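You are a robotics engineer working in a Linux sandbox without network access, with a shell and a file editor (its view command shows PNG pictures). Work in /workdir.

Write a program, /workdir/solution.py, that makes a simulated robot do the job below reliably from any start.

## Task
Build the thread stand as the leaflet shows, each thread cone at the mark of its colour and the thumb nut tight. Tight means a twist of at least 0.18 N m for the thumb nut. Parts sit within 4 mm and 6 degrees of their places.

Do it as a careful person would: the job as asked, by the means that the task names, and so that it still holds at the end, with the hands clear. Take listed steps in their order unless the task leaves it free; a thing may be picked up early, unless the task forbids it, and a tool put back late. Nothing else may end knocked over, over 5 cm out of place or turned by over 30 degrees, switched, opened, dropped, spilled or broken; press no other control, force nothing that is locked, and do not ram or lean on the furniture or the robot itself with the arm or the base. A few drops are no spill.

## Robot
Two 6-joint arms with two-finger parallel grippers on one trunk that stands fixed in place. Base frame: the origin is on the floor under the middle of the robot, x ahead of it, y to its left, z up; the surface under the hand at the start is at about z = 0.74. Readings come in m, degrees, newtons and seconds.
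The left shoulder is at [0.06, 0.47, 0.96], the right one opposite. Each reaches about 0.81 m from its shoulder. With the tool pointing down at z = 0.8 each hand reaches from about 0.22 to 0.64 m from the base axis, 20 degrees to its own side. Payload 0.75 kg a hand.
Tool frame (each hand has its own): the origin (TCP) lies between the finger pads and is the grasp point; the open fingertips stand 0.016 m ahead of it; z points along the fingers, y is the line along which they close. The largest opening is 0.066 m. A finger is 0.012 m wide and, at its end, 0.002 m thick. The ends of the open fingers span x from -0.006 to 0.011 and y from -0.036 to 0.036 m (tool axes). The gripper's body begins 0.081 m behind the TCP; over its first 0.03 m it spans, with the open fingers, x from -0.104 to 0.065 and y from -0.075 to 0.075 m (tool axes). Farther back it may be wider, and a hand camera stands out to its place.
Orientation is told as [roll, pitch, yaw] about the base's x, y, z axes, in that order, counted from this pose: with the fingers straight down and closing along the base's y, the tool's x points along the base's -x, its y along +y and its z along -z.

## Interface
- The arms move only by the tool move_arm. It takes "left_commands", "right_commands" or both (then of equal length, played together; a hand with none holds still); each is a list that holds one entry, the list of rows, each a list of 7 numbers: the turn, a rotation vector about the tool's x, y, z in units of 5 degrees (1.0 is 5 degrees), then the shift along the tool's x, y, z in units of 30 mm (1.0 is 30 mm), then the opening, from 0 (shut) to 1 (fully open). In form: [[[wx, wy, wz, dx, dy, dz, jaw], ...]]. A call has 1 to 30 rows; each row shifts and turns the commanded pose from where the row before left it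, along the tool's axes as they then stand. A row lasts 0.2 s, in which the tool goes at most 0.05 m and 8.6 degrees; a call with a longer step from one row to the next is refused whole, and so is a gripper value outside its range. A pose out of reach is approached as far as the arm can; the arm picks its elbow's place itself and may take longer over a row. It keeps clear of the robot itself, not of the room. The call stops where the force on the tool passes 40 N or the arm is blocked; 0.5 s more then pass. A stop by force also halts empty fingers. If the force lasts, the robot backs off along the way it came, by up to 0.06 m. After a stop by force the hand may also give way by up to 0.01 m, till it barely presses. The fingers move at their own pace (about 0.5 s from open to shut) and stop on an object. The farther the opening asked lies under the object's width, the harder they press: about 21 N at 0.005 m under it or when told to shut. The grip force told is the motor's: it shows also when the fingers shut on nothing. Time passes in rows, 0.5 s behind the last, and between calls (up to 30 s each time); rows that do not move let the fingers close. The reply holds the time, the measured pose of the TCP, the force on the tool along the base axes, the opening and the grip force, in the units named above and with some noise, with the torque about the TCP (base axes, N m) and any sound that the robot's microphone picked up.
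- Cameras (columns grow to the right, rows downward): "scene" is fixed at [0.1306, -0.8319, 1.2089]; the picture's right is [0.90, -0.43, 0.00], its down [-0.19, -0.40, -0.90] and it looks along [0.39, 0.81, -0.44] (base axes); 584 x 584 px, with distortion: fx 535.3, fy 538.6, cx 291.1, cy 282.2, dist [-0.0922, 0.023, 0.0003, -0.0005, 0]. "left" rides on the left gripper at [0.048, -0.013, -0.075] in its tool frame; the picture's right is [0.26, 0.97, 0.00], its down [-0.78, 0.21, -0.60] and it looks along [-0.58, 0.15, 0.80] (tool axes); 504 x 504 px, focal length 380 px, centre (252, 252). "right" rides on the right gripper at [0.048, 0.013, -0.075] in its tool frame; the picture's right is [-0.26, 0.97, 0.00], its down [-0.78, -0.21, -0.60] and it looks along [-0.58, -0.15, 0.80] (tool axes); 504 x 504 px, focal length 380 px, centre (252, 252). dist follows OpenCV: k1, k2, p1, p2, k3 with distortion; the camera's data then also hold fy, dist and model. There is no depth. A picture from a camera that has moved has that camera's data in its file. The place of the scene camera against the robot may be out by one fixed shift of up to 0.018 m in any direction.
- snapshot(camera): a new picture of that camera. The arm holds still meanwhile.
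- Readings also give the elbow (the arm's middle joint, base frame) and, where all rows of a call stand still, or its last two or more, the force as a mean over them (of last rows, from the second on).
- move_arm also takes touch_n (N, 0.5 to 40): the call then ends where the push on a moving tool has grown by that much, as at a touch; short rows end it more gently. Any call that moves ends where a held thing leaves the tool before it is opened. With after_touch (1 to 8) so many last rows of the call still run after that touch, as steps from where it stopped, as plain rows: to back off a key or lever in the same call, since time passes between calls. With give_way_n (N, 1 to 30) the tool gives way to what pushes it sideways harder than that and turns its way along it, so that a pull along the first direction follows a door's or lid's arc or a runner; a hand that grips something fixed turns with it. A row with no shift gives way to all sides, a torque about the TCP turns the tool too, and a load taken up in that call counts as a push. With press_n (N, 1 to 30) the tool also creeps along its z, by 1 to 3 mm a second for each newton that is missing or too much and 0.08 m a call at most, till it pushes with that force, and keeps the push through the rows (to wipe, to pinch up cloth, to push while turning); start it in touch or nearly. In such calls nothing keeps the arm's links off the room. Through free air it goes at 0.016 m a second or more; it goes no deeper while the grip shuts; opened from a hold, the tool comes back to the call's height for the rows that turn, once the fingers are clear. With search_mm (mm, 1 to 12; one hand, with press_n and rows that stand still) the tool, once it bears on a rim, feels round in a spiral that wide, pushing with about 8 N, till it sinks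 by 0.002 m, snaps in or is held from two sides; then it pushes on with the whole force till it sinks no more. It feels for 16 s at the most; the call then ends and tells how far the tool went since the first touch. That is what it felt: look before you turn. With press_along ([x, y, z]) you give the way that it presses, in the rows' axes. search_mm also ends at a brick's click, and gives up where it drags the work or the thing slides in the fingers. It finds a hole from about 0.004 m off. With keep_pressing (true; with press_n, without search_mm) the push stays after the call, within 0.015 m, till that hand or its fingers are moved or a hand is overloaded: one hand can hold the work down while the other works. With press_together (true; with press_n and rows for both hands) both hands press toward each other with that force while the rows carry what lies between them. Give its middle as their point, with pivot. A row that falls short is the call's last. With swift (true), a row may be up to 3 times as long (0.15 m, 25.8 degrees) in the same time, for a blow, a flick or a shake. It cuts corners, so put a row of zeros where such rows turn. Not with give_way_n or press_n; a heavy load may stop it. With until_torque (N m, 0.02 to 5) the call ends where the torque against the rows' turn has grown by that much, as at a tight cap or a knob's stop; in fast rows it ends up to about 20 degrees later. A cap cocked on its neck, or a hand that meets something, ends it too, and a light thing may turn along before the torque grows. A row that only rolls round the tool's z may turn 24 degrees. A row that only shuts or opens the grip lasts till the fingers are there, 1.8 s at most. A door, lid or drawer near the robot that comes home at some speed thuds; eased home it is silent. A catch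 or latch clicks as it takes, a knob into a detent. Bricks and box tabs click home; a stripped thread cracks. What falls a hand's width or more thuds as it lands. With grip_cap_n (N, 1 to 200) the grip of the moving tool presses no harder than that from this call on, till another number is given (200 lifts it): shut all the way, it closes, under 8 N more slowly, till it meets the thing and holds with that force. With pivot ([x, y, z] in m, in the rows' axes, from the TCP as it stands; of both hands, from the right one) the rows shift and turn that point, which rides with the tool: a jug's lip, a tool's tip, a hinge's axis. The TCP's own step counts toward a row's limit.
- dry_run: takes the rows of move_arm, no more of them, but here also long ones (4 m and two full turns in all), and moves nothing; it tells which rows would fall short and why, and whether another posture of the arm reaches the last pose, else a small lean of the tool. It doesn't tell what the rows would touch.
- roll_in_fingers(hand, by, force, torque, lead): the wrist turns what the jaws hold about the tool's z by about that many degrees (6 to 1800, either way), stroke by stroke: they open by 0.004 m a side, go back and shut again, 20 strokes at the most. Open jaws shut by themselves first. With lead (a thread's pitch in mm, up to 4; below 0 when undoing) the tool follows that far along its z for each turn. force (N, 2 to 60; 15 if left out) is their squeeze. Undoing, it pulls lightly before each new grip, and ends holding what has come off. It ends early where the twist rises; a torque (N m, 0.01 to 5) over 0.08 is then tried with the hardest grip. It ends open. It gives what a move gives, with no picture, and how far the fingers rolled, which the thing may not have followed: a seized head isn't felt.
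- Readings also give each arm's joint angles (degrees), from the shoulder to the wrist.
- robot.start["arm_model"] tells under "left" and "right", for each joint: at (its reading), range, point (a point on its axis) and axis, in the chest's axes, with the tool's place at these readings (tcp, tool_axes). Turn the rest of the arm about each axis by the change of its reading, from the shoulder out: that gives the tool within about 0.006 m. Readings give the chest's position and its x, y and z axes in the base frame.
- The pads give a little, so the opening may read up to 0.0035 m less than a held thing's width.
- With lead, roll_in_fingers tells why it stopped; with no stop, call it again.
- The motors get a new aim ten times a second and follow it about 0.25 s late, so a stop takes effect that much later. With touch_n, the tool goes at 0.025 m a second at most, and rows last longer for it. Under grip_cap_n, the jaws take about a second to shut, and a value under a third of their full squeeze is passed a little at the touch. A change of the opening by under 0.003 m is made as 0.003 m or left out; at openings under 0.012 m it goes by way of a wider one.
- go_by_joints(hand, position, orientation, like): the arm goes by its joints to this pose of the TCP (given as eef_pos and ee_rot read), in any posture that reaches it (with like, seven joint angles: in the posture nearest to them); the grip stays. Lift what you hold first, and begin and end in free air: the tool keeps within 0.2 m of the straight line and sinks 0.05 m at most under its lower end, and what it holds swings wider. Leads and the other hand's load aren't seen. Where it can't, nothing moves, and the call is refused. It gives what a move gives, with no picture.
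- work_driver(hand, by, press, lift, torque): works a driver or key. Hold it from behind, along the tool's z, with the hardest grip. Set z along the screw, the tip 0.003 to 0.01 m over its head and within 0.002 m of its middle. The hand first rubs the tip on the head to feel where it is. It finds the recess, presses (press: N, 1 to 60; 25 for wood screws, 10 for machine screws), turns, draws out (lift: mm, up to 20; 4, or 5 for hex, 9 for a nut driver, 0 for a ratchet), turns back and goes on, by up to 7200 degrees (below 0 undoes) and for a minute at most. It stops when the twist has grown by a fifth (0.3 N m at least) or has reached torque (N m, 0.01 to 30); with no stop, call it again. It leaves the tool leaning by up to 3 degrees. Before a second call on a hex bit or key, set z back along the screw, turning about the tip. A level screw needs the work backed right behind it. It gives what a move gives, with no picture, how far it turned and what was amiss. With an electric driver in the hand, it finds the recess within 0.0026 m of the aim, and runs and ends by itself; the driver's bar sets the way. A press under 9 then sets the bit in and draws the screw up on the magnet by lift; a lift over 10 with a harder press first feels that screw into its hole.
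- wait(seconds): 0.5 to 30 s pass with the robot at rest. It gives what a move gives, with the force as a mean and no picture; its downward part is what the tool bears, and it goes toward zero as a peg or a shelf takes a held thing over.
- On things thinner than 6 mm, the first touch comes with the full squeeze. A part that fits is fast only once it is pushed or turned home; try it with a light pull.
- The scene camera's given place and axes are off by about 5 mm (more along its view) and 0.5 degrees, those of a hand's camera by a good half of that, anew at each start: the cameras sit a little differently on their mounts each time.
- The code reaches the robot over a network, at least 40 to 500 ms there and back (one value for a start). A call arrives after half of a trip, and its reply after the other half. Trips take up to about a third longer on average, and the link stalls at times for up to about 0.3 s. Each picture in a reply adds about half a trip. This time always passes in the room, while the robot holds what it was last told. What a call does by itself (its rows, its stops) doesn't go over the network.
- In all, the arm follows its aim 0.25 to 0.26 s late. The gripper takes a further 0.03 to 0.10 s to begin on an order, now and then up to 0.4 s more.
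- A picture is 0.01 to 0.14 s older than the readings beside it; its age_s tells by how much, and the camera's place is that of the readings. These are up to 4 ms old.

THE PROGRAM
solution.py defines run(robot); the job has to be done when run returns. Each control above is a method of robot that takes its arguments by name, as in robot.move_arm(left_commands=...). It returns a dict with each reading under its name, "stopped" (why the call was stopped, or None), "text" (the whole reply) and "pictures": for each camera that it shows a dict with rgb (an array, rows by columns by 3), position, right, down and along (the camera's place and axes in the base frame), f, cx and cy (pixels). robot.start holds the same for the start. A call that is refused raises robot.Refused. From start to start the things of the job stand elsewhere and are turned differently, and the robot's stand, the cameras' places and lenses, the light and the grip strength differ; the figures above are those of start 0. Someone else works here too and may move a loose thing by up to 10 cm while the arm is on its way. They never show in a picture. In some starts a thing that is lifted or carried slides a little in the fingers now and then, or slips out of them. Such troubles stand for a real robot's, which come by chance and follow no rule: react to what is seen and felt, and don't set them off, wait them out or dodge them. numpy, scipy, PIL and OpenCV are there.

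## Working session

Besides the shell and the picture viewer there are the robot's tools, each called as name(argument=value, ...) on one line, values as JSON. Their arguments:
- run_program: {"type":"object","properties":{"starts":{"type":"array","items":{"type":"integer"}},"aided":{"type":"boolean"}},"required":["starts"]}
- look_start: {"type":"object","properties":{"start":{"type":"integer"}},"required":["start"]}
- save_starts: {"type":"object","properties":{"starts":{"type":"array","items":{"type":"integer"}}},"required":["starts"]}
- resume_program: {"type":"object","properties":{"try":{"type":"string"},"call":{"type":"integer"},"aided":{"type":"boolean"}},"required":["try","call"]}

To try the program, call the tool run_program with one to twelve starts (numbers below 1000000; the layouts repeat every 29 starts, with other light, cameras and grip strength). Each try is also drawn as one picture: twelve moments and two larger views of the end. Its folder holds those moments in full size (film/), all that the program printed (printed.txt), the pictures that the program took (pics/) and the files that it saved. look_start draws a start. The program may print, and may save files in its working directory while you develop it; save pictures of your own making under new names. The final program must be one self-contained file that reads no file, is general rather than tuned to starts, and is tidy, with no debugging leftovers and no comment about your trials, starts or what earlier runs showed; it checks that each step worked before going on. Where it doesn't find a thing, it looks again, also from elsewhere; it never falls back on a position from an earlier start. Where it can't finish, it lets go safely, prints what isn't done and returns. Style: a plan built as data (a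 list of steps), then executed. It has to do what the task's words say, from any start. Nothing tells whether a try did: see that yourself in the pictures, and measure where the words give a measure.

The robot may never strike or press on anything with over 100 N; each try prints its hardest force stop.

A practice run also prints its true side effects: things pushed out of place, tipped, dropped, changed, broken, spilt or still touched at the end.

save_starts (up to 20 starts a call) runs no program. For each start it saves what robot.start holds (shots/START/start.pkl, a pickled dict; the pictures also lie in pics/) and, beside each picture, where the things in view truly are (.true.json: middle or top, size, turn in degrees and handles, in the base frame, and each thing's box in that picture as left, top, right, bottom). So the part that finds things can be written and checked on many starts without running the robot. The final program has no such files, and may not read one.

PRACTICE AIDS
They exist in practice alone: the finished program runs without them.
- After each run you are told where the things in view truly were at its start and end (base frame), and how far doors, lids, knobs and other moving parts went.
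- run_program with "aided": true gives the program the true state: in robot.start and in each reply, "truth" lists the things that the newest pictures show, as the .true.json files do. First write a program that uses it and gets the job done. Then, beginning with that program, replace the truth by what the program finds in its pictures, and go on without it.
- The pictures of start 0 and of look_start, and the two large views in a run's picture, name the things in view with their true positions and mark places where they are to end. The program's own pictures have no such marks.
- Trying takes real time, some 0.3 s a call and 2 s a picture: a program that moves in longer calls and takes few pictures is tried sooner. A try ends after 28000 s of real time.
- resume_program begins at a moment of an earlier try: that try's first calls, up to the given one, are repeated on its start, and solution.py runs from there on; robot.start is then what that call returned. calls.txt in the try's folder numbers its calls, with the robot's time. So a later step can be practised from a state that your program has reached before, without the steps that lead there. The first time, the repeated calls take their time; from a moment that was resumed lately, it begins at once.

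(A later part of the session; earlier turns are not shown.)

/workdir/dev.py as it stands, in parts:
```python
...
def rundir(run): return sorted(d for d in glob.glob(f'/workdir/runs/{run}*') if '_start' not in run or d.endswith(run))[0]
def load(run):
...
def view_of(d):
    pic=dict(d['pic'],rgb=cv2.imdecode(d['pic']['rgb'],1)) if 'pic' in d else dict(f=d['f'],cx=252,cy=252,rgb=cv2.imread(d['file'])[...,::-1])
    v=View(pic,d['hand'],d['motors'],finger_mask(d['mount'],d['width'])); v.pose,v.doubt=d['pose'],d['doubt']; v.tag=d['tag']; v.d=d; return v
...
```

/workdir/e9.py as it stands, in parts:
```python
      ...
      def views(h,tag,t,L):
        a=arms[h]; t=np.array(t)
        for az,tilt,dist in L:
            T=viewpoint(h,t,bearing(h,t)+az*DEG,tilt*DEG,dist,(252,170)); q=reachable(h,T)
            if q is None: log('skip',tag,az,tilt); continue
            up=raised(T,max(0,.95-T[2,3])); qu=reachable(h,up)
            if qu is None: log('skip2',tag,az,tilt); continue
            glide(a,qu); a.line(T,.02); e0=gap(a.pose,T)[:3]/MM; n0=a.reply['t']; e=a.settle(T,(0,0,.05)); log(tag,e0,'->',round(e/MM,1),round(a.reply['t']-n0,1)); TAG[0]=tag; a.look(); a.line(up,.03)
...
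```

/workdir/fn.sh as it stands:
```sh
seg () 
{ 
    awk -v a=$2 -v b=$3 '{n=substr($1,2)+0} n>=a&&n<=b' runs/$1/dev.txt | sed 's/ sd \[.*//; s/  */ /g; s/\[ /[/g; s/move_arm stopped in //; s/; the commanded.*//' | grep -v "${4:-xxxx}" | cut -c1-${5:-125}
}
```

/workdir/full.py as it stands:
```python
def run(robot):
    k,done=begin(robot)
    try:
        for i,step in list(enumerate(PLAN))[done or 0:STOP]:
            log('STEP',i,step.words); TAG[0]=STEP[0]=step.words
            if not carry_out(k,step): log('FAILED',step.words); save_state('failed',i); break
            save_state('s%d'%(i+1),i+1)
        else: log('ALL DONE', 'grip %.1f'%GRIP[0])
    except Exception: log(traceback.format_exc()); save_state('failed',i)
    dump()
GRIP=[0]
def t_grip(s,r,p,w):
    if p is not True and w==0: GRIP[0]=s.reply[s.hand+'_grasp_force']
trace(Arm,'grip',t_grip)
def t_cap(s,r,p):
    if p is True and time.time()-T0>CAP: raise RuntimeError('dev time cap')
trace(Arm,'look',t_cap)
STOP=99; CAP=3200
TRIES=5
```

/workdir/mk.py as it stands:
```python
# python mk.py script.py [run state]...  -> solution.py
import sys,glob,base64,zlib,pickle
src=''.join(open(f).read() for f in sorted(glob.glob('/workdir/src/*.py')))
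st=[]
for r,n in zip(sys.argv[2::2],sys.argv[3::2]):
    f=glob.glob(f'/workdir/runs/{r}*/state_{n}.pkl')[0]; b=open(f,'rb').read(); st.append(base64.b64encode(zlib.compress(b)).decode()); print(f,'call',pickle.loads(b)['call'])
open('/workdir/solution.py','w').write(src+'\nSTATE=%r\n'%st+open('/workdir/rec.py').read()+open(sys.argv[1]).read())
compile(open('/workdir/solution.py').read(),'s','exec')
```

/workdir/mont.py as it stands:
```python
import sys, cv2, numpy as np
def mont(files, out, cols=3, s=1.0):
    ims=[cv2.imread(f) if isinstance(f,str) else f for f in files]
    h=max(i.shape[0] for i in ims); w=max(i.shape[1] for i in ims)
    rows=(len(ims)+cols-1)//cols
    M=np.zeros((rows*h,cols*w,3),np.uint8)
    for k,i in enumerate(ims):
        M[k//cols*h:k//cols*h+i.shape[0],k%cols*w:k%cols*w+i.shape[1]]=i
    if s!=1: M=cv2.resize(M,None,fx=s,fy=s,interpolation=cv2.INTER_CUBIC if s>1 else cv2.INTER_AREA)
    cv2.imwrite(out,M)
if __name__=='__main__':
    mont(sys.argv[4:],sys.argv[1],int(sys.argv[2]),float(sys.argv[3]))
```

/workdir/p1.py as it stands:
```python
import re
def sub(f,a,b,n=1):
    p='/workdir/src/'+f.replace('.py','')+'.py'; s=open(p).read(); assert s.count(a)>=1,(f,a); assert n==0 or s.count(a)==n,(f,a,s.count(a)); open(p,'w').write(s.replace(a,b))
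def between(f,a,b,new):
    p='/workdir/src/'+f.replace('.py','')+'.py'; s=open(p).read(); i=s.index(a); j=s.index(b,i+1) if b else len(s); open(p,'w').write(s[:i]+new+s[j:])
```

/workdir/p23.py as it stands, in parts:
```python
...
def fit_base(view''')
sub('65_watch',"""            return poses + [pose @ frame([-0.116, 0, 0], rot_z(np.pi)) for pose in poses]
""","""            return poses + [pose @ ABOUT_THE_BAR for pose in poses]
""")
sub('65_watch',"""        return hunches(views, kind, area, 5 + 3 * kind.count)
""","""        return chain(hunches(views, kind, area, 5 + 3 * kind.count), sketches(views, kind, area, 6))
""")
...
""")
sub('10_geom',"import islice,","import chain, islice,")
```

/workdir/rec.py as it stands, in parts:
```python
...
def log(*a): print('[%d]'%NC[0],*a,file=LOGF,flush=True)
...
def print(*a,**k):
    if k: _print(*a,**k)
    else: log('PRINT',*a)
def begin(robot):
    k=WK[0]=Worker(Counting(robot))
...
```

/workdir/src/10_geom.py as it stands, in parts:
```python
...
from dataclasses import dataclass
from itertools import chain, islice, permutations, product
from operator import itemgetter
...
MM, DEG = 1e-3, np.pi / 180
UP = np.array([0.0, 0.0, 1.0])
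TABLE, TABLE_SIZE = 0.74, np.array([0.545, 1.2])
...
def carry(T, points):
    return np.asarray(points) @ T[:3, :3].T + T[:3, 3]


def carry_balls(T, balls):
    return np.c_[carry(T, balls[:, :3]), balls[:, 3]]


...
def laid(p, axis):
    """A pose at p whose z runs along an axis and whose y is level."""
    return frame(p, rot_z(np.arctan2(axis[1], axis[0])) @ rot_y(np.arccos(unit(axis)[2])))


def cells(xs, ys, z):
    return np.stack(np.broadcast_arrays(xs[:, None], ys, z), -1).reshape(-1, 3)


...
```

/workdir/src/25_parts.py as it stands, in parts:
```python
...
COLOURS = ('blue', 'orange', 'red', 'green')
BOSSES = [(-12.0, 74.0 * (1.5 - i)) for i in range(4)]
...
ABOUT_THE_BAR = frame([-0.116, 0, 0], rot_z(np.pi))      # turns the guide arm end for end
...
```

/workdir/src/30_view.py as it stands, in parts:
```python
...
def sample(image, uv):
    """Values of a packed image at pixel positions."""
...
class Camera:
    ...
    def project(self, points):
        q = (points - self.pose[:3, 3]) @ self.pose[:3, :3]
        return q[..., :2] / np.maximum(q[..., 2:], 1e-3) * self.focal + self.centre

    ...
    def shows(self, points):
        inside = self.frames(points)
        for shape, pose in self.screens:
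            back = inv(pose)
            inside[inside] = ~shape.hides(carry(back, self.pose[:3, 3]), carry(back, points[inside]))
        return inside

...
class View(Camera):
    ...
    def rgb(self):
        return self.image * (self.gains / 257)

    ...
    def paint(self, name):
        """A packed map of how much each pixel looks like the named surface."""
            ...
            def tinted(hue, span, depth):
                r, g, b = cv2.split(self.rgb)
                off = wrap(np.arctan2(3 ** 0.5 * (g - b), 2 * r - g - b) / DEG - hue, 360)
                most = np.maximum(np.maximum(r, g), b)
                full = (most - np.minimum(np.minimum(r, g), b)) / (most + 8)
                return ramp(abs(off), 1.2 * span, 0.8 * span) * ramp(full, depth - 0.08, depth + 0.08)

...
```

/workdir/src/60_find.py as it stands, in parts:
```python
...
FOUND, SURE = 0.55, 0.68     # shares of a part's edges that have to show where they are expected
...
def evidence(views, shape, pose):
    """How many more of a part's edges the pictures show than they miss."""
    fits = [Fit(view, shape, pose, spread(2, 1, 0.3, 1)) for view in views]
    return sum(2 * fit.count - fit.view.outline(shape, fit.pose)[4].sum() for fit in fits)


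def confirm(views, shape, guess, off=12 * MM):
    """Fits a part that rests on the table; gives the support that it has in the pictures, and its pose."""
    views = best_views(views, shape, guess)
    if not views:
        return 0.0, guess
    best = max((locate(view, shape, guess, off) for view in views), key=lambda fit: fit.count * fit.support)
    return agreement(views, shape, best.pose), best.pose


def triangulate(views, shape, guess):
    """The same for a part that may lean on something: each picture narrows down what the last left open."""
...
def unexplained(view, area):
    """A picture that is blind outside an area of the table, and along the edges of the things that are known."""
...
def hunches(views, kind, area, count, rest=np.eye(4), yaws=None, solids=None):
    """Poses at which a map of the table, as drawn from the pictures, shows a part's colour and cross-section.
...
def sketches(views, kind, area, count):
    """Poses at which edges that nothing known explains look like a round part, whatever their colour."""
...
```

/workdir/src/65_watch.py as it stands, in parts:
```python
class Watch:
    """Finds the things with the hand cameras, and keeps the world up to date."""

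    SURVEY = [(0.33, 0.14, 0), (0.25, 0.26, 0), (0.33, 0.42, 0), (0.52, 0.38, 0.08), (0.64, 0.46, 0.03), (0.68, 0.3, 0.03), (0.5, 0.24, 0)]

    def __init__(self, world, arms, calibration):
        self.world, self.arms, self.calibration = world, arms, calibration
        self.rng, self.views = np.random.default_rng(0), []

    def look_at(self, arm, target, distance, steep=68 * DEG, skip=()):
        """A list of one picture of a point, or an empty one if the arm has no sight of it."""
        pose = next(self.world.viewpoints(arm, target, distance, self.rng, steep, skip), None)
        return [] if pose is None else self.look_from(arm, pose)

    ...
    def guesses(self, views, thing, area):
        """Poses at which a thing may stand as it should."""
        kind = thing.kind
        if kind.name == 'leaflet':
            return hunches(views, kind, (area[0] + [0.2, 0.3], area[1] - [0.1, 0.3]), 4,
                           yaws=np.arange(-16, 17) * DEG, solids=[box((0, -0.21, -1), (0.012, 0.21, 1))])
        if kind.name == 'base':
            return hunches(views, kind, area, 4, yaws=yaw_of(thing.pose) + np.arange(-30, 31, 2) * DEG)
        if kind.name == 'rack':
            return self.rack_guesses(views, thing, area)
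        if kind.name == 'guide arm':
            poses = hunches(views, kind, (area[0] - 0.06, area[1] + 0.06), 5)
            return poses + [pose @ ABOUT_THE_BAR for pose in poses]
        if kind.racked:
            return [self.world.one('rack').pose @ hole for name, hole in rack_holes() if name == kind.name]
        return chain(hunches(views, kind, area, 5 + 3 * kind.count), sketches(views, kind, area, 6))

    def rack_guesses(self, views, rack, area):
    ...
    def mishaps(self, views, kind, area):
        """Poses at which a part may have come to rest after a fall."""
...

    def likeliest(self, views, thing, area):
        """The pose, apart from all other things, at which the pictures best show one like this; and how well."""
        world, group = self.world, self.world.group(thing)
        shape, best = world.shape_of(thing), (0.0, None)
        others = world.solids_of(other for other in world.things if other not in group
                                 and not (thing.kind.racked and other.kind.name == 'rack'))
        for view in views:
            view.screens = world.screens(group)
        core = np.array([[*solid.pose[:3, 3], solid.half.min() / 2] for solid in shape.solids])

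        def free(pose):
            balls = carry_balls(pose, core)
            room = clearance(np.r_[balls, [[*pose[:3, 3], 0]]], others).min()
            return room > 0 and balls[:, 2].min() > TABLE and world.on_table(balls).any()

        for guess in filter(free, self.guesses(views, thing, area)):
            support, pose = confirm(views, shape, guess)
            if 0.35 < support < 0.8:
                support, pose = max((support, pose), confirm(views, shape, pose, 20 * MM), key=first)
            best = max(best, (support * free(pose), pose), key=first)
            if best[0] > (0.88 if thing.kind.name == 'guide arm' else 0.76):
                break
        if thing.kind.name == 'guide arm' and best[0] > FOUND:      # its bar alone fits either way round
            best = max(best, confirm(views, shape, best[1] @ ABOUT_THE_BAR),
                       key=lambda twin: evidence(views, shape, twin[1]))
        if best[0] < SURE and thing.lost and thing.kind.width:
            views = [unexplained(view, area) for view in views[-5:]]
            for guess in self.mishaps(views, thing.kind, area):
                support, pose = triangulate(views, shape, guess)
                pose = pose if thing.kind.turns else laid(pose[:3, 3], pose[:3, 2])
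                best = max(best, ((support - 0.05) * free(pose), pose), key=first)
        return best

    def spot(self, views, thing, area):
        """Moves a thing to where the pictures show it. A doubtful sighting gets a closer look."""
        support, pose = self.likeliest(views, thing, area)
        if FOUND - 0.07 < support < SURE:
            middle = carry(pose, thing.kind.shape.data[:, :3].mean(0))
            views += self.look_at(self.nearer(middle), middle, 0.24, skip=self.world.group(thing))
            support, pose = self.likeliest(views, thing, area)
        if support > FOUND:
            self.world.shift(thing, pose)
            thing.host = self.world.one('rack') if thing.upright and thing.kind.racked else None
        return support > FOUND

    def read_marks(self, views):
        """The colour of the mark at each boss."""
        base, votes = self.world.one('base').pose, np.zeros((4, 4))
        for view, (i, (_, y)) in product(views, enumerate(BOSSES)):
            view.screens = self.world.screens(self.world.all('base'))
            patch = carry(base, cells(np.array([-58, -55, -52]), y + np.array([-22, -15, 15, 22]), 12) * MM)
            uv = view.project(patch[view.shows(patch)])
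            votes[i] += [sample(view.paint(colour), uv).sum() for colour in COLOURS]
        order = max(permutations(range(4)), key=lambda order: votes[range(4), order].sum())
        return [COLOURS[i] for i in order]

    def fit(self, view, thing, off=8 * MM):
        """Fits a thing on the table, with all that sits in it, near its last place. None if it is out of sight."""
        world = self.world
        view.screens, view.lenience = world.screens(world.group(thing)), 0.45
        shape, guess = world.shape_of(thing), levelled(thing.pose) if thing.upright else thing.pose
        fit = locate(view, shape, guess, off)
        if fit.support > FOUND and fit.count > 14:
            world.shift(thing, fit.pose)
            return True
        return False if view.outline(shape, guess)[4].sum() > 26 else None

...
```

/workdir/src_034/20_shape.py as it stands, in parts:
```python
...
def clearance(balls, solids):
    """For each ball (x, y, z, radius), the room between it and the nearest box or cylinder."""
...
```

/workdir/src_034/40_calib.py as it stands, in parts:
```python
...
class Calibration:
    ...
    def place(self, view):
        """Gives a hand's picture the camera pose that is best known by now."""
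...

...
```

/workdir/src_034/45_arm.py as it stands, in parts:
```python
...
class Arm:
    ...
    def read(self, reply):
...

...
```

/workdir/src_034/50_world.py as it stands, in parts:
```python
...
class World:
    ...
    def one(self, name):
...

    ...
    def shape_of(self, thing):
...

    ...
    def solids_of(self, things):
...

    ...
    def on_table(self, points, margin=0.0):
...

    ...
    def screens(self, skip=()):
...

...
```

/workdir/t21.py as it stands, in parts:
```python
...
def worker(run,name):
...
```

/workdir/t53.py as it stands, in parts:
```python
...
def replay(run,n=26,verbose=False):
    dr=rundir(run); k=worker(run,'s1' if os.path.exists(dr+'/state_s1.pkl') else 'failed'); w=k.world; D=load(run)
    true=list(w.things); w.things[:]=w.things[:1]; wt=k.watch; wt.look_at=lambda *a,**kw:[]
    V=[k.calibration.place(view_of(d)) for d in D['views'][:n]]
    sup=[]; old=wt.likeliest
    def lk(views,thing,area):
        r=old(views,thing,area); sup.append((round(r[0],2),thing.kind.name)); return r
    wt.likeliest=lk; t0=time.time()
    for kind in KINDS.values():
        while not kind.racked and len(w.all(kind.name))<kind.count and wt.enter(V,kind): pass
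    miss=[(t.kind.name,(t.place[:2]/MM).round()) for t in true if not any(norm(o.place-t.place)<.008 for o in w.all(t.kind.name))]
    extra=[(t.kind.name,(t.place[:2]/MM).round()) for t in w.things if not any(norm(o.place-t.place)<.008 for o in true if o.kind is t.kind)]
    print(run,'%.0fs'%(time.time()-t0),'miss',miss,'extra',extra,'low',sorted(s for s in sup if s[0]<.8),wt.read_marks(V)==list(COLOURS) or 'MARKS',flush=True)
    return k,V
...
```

```bash
cd /workdir && pkill -f t53.py; cat > p24.py <<'E'
from p1 import sub,between
sub('10_geom',"import chain, islice,","import islice,")
sub('65_watch',"""        return chain(hunches(views, kind, area, 5 + 3 * kind.count), sketches(views, kind, area, 6))
""","""        return hunches(views, kind, area, 5 + 3 * kind.count)
""")
sub('60_find',"""def confirm(views""",'''def colour_votes(views, points):
    """How much of each of the cones' colours the pictures show at some points."""
    return sum(np.array([sample(view.paint(colour), view.project(points[view.shows(points)])).sum()
                         for colour in COLOURS]) for view in views)


def confirm(views''')
between('65_watch',"    def likeliest(","    def spot(",'''    def likeliest(self, views, thing, area):
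        """The pose, apart from all other things, at which the pictures best show one like this; and how well."""
        world, kind, group = self.world, thing.kind, self.world.group(thing)
        shape, best = world.shape_of(thing), (0.0, None)
        others = world.solids_of(other for other in world.things
                                 if other not in group and not (kind.racked and other.kind.name == 'rack'))
        for view in views:
            view.screens = world.screens(group)
        core = np.array([[*solid.pose[:3, 3], solid.half.min() / 2] for solid in shape.solids])

        def possible(pose):
            balls, axis = carry_balls(pose, core), carry(pose, np.outer([0.03, 0.045, 0.06], UP))
            room = clearance(np.r_[balls, [[*pose[:3, 3], 0]]], others).min()
            return (room > 0 and balls[:, 2].min() > TABLE and world.on_table(balls).any()
                    and (kind.paint not in COLOURS or kind.paint == COLOURS[colour_votes(views, axis).argmax()]))

        def best_of(guesses, best):
            for guess in filter(possible, guesses):
                support, pose = confirm(views, shape, guess)
                if 0.35 < support < 0.8:
                    support, pose = max((support, pose), confirm(views, shape, pose, 20 * MM), key=first)
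                best = max(best, (support * possible(pose), pose), key=first)
                if best[0] > (0.88 if kind.name == 'guide arm' else 0.76):
                    break
            return best

        best = best_of(self.guesses(views, thing, area), best)
        if best[0] < FOUND and kind.name in ('holder', 'plate', 'thumb nut'):
            best = best_of(sketches(views, kind, area, 6), best)
        if best[0] > FOUND and kind.name == 'guide arm':      # its bar alone fits either way round
            best = max(best, confirm(views, shape, best[1] @ ABOUT_THE_BAR),
                       key=lambda twin: evidence(views, shape, twin[1]))
        if best[0] < SURE and thing.lost and kind.width:
            rest = [unexplained(view, area) for view in views[-5:]]
            for guess in self.mishaps(rest, kind, area):
                support, pose = triangulate(rest, shape, guess)
                pose = pose if kind.turns else laid(pose[:3, 3], pose[:3, 2])
                best = max(best, ((support - 0.05) * possible(pose), pose), key=first)
        return best

''')
between('65_watch',"    def read_marks(","    def fit(",'''    def read_marks(self, views):
        """The colour of the mark at each boss."""
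        base = self.world.one('base')
        for view in views:
            view.screens = self.world.screens([base])
        patches = [cells(np.array([-58, -55, -52]), y + np.array([-22, -15, 15, 22]), 12) * MM for _, y in BOSSES]
        votes = np.array([colour_votes(views, carry(base.pose, patch)) for patch in patches])
        order = max(permutations(range(4)), key=lambda order: votes[range(4), order].sum())
        return [COLOURS[i] for i in order]

''')
sub('65_watch',"""    SURVEY = [(0.33, 0.14, 0), (0.25, 0.26, 0), (0.33, 0.42, 0), (0.52, 0.38, 0.08), (0.64, 0.46, 0.03), (0.68, 0.3, 0.03), (0.5, 0.24, 0)]
""","""    SURVEY = [(0.33, 0.14, 0), (0.25, 0.26, 0), (0.33, 0.42, 0), (0.52, 0.38, 0.08),
              (0.64, 0.46, 0.03), (0.68, 0.3, 0.03), (0.5, 0.24, 0)]
""")
E
python p24.py && export OMP_NUM_THREADS=1 && A=$(ls -d runs/034_* runs/033_* runs/029_* | xargs -n1 basename | grep -v 033_start8) && { (timeout 560 python t53.py $(echo "$A" | awk 'NR%2') > m1.txt 2>&1 &); timeout 560 python t53.py $(echo "$A" | awk 'NR%2==0') > m2.txt 2>&1; sleep 15; cat m1.txt m2.txt | sed 's/np.float64//g; s/array//g' | sort | cut -c1-200; }
```

```text
029_start12 36s miss [] extra [] low [(0.68, 'plate'), (0.68, 'plate'), (0.7, 'plate'), (0.72, 'blue cone'), (0.78, 'plate'), (0.79, 'plate')] True
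029_start14 33s miss [] extra [] low [(0.62, 'blue cone'), (0.62, 'blue cone'), (0.73, 'plate'), (0.75, 'plate'), (0.77, 'plate')] True
029_start15 21s miss [] extra [] low [(0.76, 'blue cone')] True
029_start16 27s miss [('orange cone', ([516., 351.]))] extra [('rack', ([ 470., -265.])), ('pin', ([ 417., -182.])), ('pin', ([ 436., -212.])), ('pin', ([ 455., -241.])), ('pin', ([ 474., -271.])), ('
029_start18 14s miss [('blue cone', ([392., 353.]))] extra [] low [(0.03, 'blue cone'), (0.79, 'plate')] True
029_start19 19s miss [] extra [] low [(0.72, 'plate'), (0.75, 'blue cone'), (0.77, 'plate'), (0.78, 'plate')] True
029_start21 17s miss [] extra [] low [(0.77, 'blue cone'), (0.77, 'plate'), (0.77, 'plate'), (0.78, 'plate')] True
029_start22 34s miss [('thumb nut', ([ 376., -405.]))] extra [] low [(0.43, 'thumb nut'), (0.67, 'plate'), (0.67, 'plate'), (0.74, 'blue cone')] True
029_start23 17s miss [] extra [] low [(0.72, 'plate')] True
029_start24 34s miss [] extra [] low [] True
033_start0 18s miss [] extra [] low [(0.74, 'blue cone'), (0.75, 'plate'), (0.78, 'plate'), (0.79, 'plate')] True
033_start13 29s miss [] extra [] low [(0.67, 'plate'), (0.67, 'plate'), (0.74, 'plate'), (0.75, 'blue cone'), (0.78, 'plate')] True
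033_start17 23s miss [('blue cone', ([476., 352.]))] extra [] low [(0.08, 'blue cone'), (0.74, 'plate'), (0.75, 'plate')] True
033_start20 18s miss [] extra [] low [(0.69, 'plate'), (0.75, 'blue cone')] True
033_start21 24s miss [] extra [] low [(0.76, 'plate'), (0.77, 'plate'), (0.78, 'plate')] True
033_start23 20s miss [] extra [] low [(0.62, 'plate'), (0.62, 'plate'), (0.79, 'plate')] True
033_start25 22s miss [] extra [] low [(0.69, 'plate'), (0.74, 'holder'), (0.75, 'blue cone'), (0.79, 'plate')] True
033_start26 25s miss [] extra [] low [(0.72, 'thumb nut'), (0.75, 'plate'), (0.76, 'plate'), (0.77, 'plate'), (0.79, 'blue cone'), (0.79, 'plate')] True
033_start9 22s miss [] extra [] low [(0.7, 'plate'), (0.77, 'guide arm'), (0.78, 'holder'), (0.79, 'blue cone')] True
034_start30 17s miss [] extra [] low [(0.78, 'plate'), (0.79, 'blue cone')] True
034_start31 37s miss [('thumb nut', ([ 427., -325.]))] extra [] low [(0.18, 'thumb nut'), (0.69, 'plate'), (0.72, 'blue cone'), (0.79, 'plate')] True
034_start32 26s miss [] extra [] low [(0.76, 'plate'), (0.79, 'plate')] True
034_start33 25s miss [('guide arm', ([186.,  44.]))] extra [('guide arm', ([303.,  48.])), ('holder', ([260., 277.]))] low [(0.67, 'blue cone'), (0.67, 'blue cone'), (0.78, 'plate')] True
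034_start34 20s miss [] extra [] low [(0.78, 'blue cone')] True
034_start36 24s miss [('orange cone', ([451., 340.]))] extra [] low [(0.07, 'orange cone'), (0.65, 'plate'), (0.65, 'plate'), (0.74, 'blue cone')] True
034_start37 32s miss [] extra [] low [] True
034_start40 36s miss [] extra [] low [(0.64, 'thumb nut'), (0.64, 'thumb nut'), (0.7, 'plate'), (0.76, 'plate'), (0.76, 'plate'), (0.77, 'plate')] True
034_start56 35s miss [] extra [] low [(0.7, 'blue cone'), (0.74, 'plate'), (0.77, 'plate'), (0.78, 'guide arm')] True
034_start57 23s miss [] extra [] low [(0.71, 'blue cone'), (0.79, 'plate')] True
```

```bash
cd /workdir && cat > t55.py <<'E'
from dev import *
from t21 import worker
for run in sys.argv[1:]:
    dr=rundir(run); k=worker(run,'s1' if os.path.exists(dr+'/state_s1.pkl') else 'failed'); w=k.world; D=load(run)
    V=[k.calibration.place(view_of(d)) for d in D['views'][:26]]; out=run
    for c in COLOURS:
        t=w.one(c+' cone'); ax=carry(t.pose,np.outer([.03,.045,.06],UP)); H=[];S=[]
        for v in V:
            v.screens=w.screens([t]); P=ax[v.shows(ax)]; uv=np.int32(v.project(P).round())
            for r,g,b in v.rgb[uv[:,1],uv[:,0]]: H.append(np.arctan2(3**.5*(g-b),2*r-g-b)/DEG); S.append((max(r,g,b)-min(r,g,b))/(max(r,g,b)+8))
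        a=colour_votes(V,ax)
        for v in V: v.screens=w.screens([o for o in w.things if 'cone' in o.kind.name])
        b=colour_votes(V,ax)
        out+=' | %s h %s s %s %s %s'%(c[0],np.percentile(H,[10,90]).round().astype(int) if H else '',np.percentile(S,[10,90]).round(2) if H else '',a.round().astype(int),b.round().astype(int) if b.argmax()!=COLOURS.index(c) else '')
    print(out.replace('  ',' ').replace('[ ','['),flush=True)
E
python t55.py 029_start16 033_start17 034_start36 034_start30 034_start33 034_start56 029_start14 034_start40 033_start0 034_start57
```

```text
029_start16 | b h [-123 -120] s [0.55 0.64] [21 0 0 0] | o h [11 13] s [0.7 0.82] [0 6 1 0] [0 6 11 0] | r h [1 2] s [0.7 0.77] [0 0 30 0] | g h [87 91] s [0.72 0.76] [0 0 0 12] 
033_start17 | b h [-123 -67] s [0.43 0.59] [6 0 0 0] [6 0 10 0] | o h [13 14] s [0.73 0.82] [0 12 0 0] | r h [1 2] s [0.71 0.77] [0 0 24 0] | g h [89 92] s [0.64 0.76] [0 0 0 12] 
034_start36 | b h [-124 -122] s [0.51 0.66] [23 0 0 0] | o h [12 28] s [0.24 0.86] [0 6 0 0] [0 6 12 0] | r h [1 3] s [0.72 0.79] [0 0 26 0] | g h [87 91] s [0.72 0.77] [0 0 0 10] 
034_start30 | b h [-124 -116] s [0.5 0.65] [18 0 0 0] | o h [13 14] s [0.78 0.84] [0 21 0 0] | r h [0 1] s [0.69 0.76] [0 0 23 0] | g h [89 95] s [0.54 0.76] [0 0 0 18] 
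034_start33 | b h [-124 -120] s [0.47 0.64] [19 0 0 0] | o h [13 14] s [0.78 0.84] [0 22 0 0] | r h [0 4] s [0.49 0.77] [0 0 21 0] | g h [87 92] s [0.65 0.75] [0 0 0 12] 
034_start56 | b h [-124 -122] s [0.6 0.65] [8 0 0 0] | o h [14 15] s [0.81 0.86] [0 30 0 0] | r h [1 3] s [0.64 0.77] [0 0 15 0] | g h [73 90] s [0.32 0.78] [0 0 0 18] 
029_start14 | b h [-124 -122] s [0.58 0.65] [22 0 0 0] | o h [13 14] s [0.81 0.84] [0 30 0 0] | r h [1 3] s [0.71 0.77] [0 0 34 0] | g h [40 91] s [0.39 0.77] [0 0 0 14] 
034_start40 | b h [-124 -121] s [0.48 0.63] [20 0 0 0] | o h [13 14] s [0.81 0.86] [0 28 0 0] | r h [1 2] s [0.74 0.77] [0 0 20 0] | g h [89 92] s [0.71 0.78] [0 0 0 13] 
033_start0 | b h [-124 -117] s [0.42 0.64] [15 0 0 0] | o h [14 15] s [0.82 0.85] [0 20 0 0] | r h [1 2] s [0.71 0.77] [0 0 24 0] | g h [89 92] s [0.7 0.77] [0 0 0 20] 
034_start57 | b h [-124 -117] s [0.35 0.64] [20 0 0 0] | o h [13 14] s [0.79 0.84] [0 32 0 0] | r h [0 2] s [0.71 0.76] [0 0 29 0] | g h [93 111] s [0.36 0.75] [0 0 0 8] 
```

```bash
cd /workdir && cat > p25.py <<'E'
from p1 import sub,between
sub('30_view',"tinted(-2, 12, 0.38)","tinted(-2, 10, 0.38)")
sub('30_view',"tinted(16, 7, 0.64)","tinted(15, 7, 0.64)")
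sub('65_watch',"""            balls, axis = carry_balls(pose, core), carry(pose, np.outer([0.03, 0.045, 0.06], UP))
            room = clearance(np.r_[balls, [[*pose[:3, 3], 0]]], others).min()
            return (room > 0 and balls[:, 2].min() > TABLE and world.on_table(balls).any()
                    and (kind.paint not in COLOURS or kind.paint == COLOURS[colour_votes(views, axis).argmax()]))
""","""            if kind.paint in COLOURS:
                votes = colour_votes(views, carry(pose, np.outer([0.03, 0.045, 0.06, 0.075], UP)))
                if votes[COLOURS.index(kind.paint)] < 0.15 * votes.max():
                    return False
            balls = carry_balls(pose, core)
            room = clearance(np.r_[balls, [[*pose[:3, 3], 0]]], others).min()
            return room > 0 and balls[:, 2].min() > TABLE and world.on_table(balls).any()
""")
E
python p25.py && export OMP_NUM_THREADS=1 && (python t53.py 029_start16 033_start17 034_start36 031_start16 031_start17 027_start1 027_start3 027_start4 > m1.txt 2>&1 &); python t53.py 027_start5 027_start6 027_start7 027_start10 027_start11 031_start14 029_start18 031_start25 > m2.txt 2>&1; sleep 20;  cat m1.txt m2.txt | sed 's/np.float64//g; s/array//g' | sort | cut -c1-200; . ./fn.sh; seg 034_start30 490 512; seg 034_start37 555 575; tail -22 runs/034_start30/dev.txt | cut -c1-120
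```

```text
027_start1 25s miss [] extra [] low [((0.76), 'blue cone'), ((0.76), 'plate')] True
027_start10 26s miss [] extra [] low [((0.73), 'plate'), ((0.73), 'plate'), ((0.74), 'plate'), ((0.75), 'plate'), ((0.77), 'rack'), ((0.78), 'red cone'), ((0.79), 'blue cone'), ((0.79), 'orange cone')
027_start11 20s miss [] extra [] low [((0.69), 'thumb nut'), ((0.76), 'blue cone'), ((0.76), 'plate'), ((0.78), 'plate')] True
027_start5 22s miss [] extra [] low [] True
027_start6 24s miss [] extra [] low [((0.73), 'blue cone')] True
027_start7 26s miss [] extra [] low [((0.6), 'plate'), ((0.6), 'plate'), ((0.68), 'blue cone'), ((0.73), 'thumb nut')] True
029_start16 37s miss [] extra [('rack', ([ 470., -265.])), ('pin', ([ 417., -182.])), ('pin', ([ 436., -212.])), ('pin', ([ 455., -241.])), ('pin', ([ 474., -271.])), ('upper mast', ([ 495., -305.])),
029_start18 28s miss [('blue cone', ([392., 353.]))] extra [] low [((0.14), 'blue cone'), ((0.79), 'plate')] True
031_start14 42s miss [] extra [] low [((0.62), 'blue cone'), ((0.62), 'blue cone'), ((0.74), 'plate'), ((0.75), 'plate'), ((0.76), 'plate')] True
031_start16 26s miss [] extra [] low [((0.71), 'blue cone'), ((0.72), 'plate'), ((0.73), 'plate'), ((0.76), 'orange cone'), ((0.77), 'plate')] True
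031_start17 35s miss [] extra [] low [((0.61), 'blue cone'), ((0.61), 'blue cone'), ((0.73), 'plate'), ((0.74), 'plate')] True
031_start25 44s miss [] extra [] low [((0.68), 'plate'), ((0.68), 'plate'), ((0.76), 'blue cone'), ((0.78), 'holder'), ((0.79), 'plate')] True
033_start17 33s miss [] extra [] low [((0.62), 'blue cone'), ((0.62), 'blue cone'), ((0.74), 'plate'), ((0.75), 'plate')] True
034_start36 23s miss [] extra [] low [((0.65), 'plate'), ((0.65), 'plate'), ((0.74), 'blue cone')] True
[492] line short [0.4 1. 3.8 0.8 -0.4 -0.4] F [-0.9 -0.6 -6. ]
[494] fit base v119 True sup 0.89 n 670 [-0.1 0.3 0.2 -0.1 0.1 0. ]
[494] alone plate v119 True sup 0.98 n 176 [-0.3 -1.1 0.6 -0.1 -0. 0. ]
[494] state s11 t=1178 real=932 cpu=148 mb=467
[494] STEP 11 plate 4
[494] pick plate right tilt 35 side 0 [690. -220.3 739.9] q [23. 60.9 54.9 -9.4 29.8 14.9]
[497] fit plate v120 True sup 1.00 n 133 [-1. -1.1 0.8 0. -0.1 0.1]
[500] settle 3 calls miss 0.1 [0.1 -0.1 -0.7 -0.2 0.5 0. ]
[501] line short [-0.3 -0.3 -0.9 -0. 0.1 0.1] F [-15. -6.5 3.9]
[502] settle 1 calls miss 0.4 [-0.3 -0.4 -1. 0.1 0.1 -0.2]
[504] line short [2.2 0.8 9.8 0.6 -0.8 -0.3] F [-0.2 -0.2 -5. ]
[504] width 55.1 in hand [9.6 0. 18.2]
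[504] put down at [346. -370. 740.]
[506] CLIPPED ['right hand out of reach, approached as far as the arm can: row 28 (row 28: joint 6 at its end (1 is at the sh
[507] trouble in follow : the right arm was at the end of its reach
[507] trouble in put_down : the right arm was at the end of its reach
[507] PRINT plate 4: the right arm was at the end of its reach
[510] held v121 True sup 0.96 n 166 [-0. 0.4 -0.8] [0. 0.5 0. ] 
[510] fit base v121 True sup 0.85 n 608 [0.7 -0.8 0. 0.1 -0.3 -0.2]
[555] line short [0.6 0.3 -2.3 0.2 -0.1 -0.1] F [-1.7 2.6 4.4]
[556] held v98 True sup 0.72 n 49 [-0.1 0. 0. ] [-0. -0.2 -0. ] 
[556] inserted at 0.1
[559] line short [0.8 -0.5 3.4 -0.3 -0.4 -0. ] F [0.2 -0.8 -4.9]
[561] fit base v99 True sup 0.93 n 887 [0. 0.3 0.2 0.1 -0.2 0. ]
[561] alone holder v99 True sup 0.83 n 60 [-0.2 -0.5 0. -0.2 -0.2 -0. ]
[561] state s15 t=1353 real=1109 cpu=150 mb=465
[561] STEP 15 holder 1
[561] pick holder left tilt 0 side 0 [271. 406.6 739.9] q [-16.9 10.1 149. 0.1 20.9 163.1]
[565] fit holder v100 True sup 0.86 n 80 [-0.4 0.1 0.1 0. 0.1 0.2]
[566] settle 1 calls miss 0.7 [0.3 -0.7 -3.9 0.1 0.6 0.2]
[567] CLIPPED ["left hand out of reach, approached as far as the arm can: row 4 (row 4: the arm would meet the robot's body; 
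[568] trouble in follow : the left arm was at the end of its reach
[568] trouble in line : the left arm was at the end of its reach
[568] trouble in pick : the left arm was at the end of its reach
[568] PRINT holder 1: the left arm was at the end of its reach
[568] pick holder left tilt 10 side 0 [270.7 406.8 740. ] q [-10.9 13.4 143.6 -12.7 31.2 150.3]
[571] fit holder v101 True sup 0.88 n 84 [0.1 -0.1 0.1 -0. 0. -0.7]
[572] settle 1 calls miss 1.8 [1.8 -0.1 -3.6 0.1 0.3 -0.6]
[573] line short [-1.3 -0.7 0. -0.2 -0. 0. ] F [-4. 1.2 2.3]
[574] settle 1 calls miss 0.1 [-0. -0.1 -0. 0.1 0.2 0.1]
[925]   settle 2 calls miss 0.3 [-0.1 -0.3  0.2 -0.1 -0.  -0.1]
[927]   roll 230 0.1
[930]   alone thumb nut v184 True sup 0.73 n 64 [-2.3 -0.2  0.  -0.   0.  -0. ]
[935]   settle 5 calls miss 1.0 [-0.2 -1.  -1.9 -0.2  0.2 -0.2]
[937]   roll 230 0.12
[940]   alone thumb nut v185 True sup 0.77 n 66 [ 0.1  0.   0.1 -0.  -0.  -0. ]
[943]   settle 3 calls miss 1.0 [ 0.3  0.9 -0.6  0.1 -0.   0.3]
[945]   roll 230 0.12
[948]   alone thumb nut v186 True sup 0.79 n 69 [ 1.3  0.4 -0.2 -0.   0.1  0. ]
[949]   settle 1 calls miss 1.0 [ 0.6 -0.8  0.6 -0.2  0.2 -0. ]
[951] STOPPED move_arm stopped in row 13 (right hand): the torque grew by the amount asked; the commanded pose is now th
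[951]   roll 230 None
[953]   roll 7 0.41
[954]   roll 7 0.46
[957]   line short [ -0.3  -0.2 -10.5  -1.3   1.1  -0.3] F [ -8.5 -11.7  -5.7]
[959]   fit base v187 True sup 0.75 n 407 [-0.4  0.6  0.3  0.3  0.1 -0.1]
[959]   alone thumb nut v187 True sup 0.83 n 67 [-2.6  0.9  2.  -0.  -0.1  0. ]
[959] PRINT The thumb nut took a twist of about 0.30 N m.
[959] state s24 t=2087 real=1848 cpu=211 mb=467
[959] STEP 24 hands clear
[960] state s25 t=2094 real=1850 cpu=211 mb=467
[960] ALL DONE grip 23.5
```

```bash
cd /workdir && cat > p26.py <<'E'
from p1 import sub,between
sub('45_arm','''    """A step did not work; it may be tried again."""
''','''    """A step did not work; it may be tried again."""


FAULTS = (Trouble, ValueError, IndexError, cv2.error)      # the last three come of readings that make no sense
''')
sub('90_plan',"with suppress(Trouble, self.robot.Refused):","with suppress(*FAULTS, self.robot.Refused):")
sub('90_plan',"except (Trouble, worker.robot.Refused) as trouble:","except (*FAULTS, worker.robot.Refused) as trouble:")
E
python p26.py; python - <<'E'
s=open('/workdir/rec.py').read()
s=s.replace("    else: log('PRINT',*a)\n","    else:\n        log('PRINT',*a); import sys\n        if sys.exc_info()[0] not in (None,Trouble): log('Error',traceback.format_exc())\n")
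open('/workdir/rec.py','w').write(s)
E
rm -rf src_035; cp -r src src_035; python mk.py full.py
```

```text
(no output)
```

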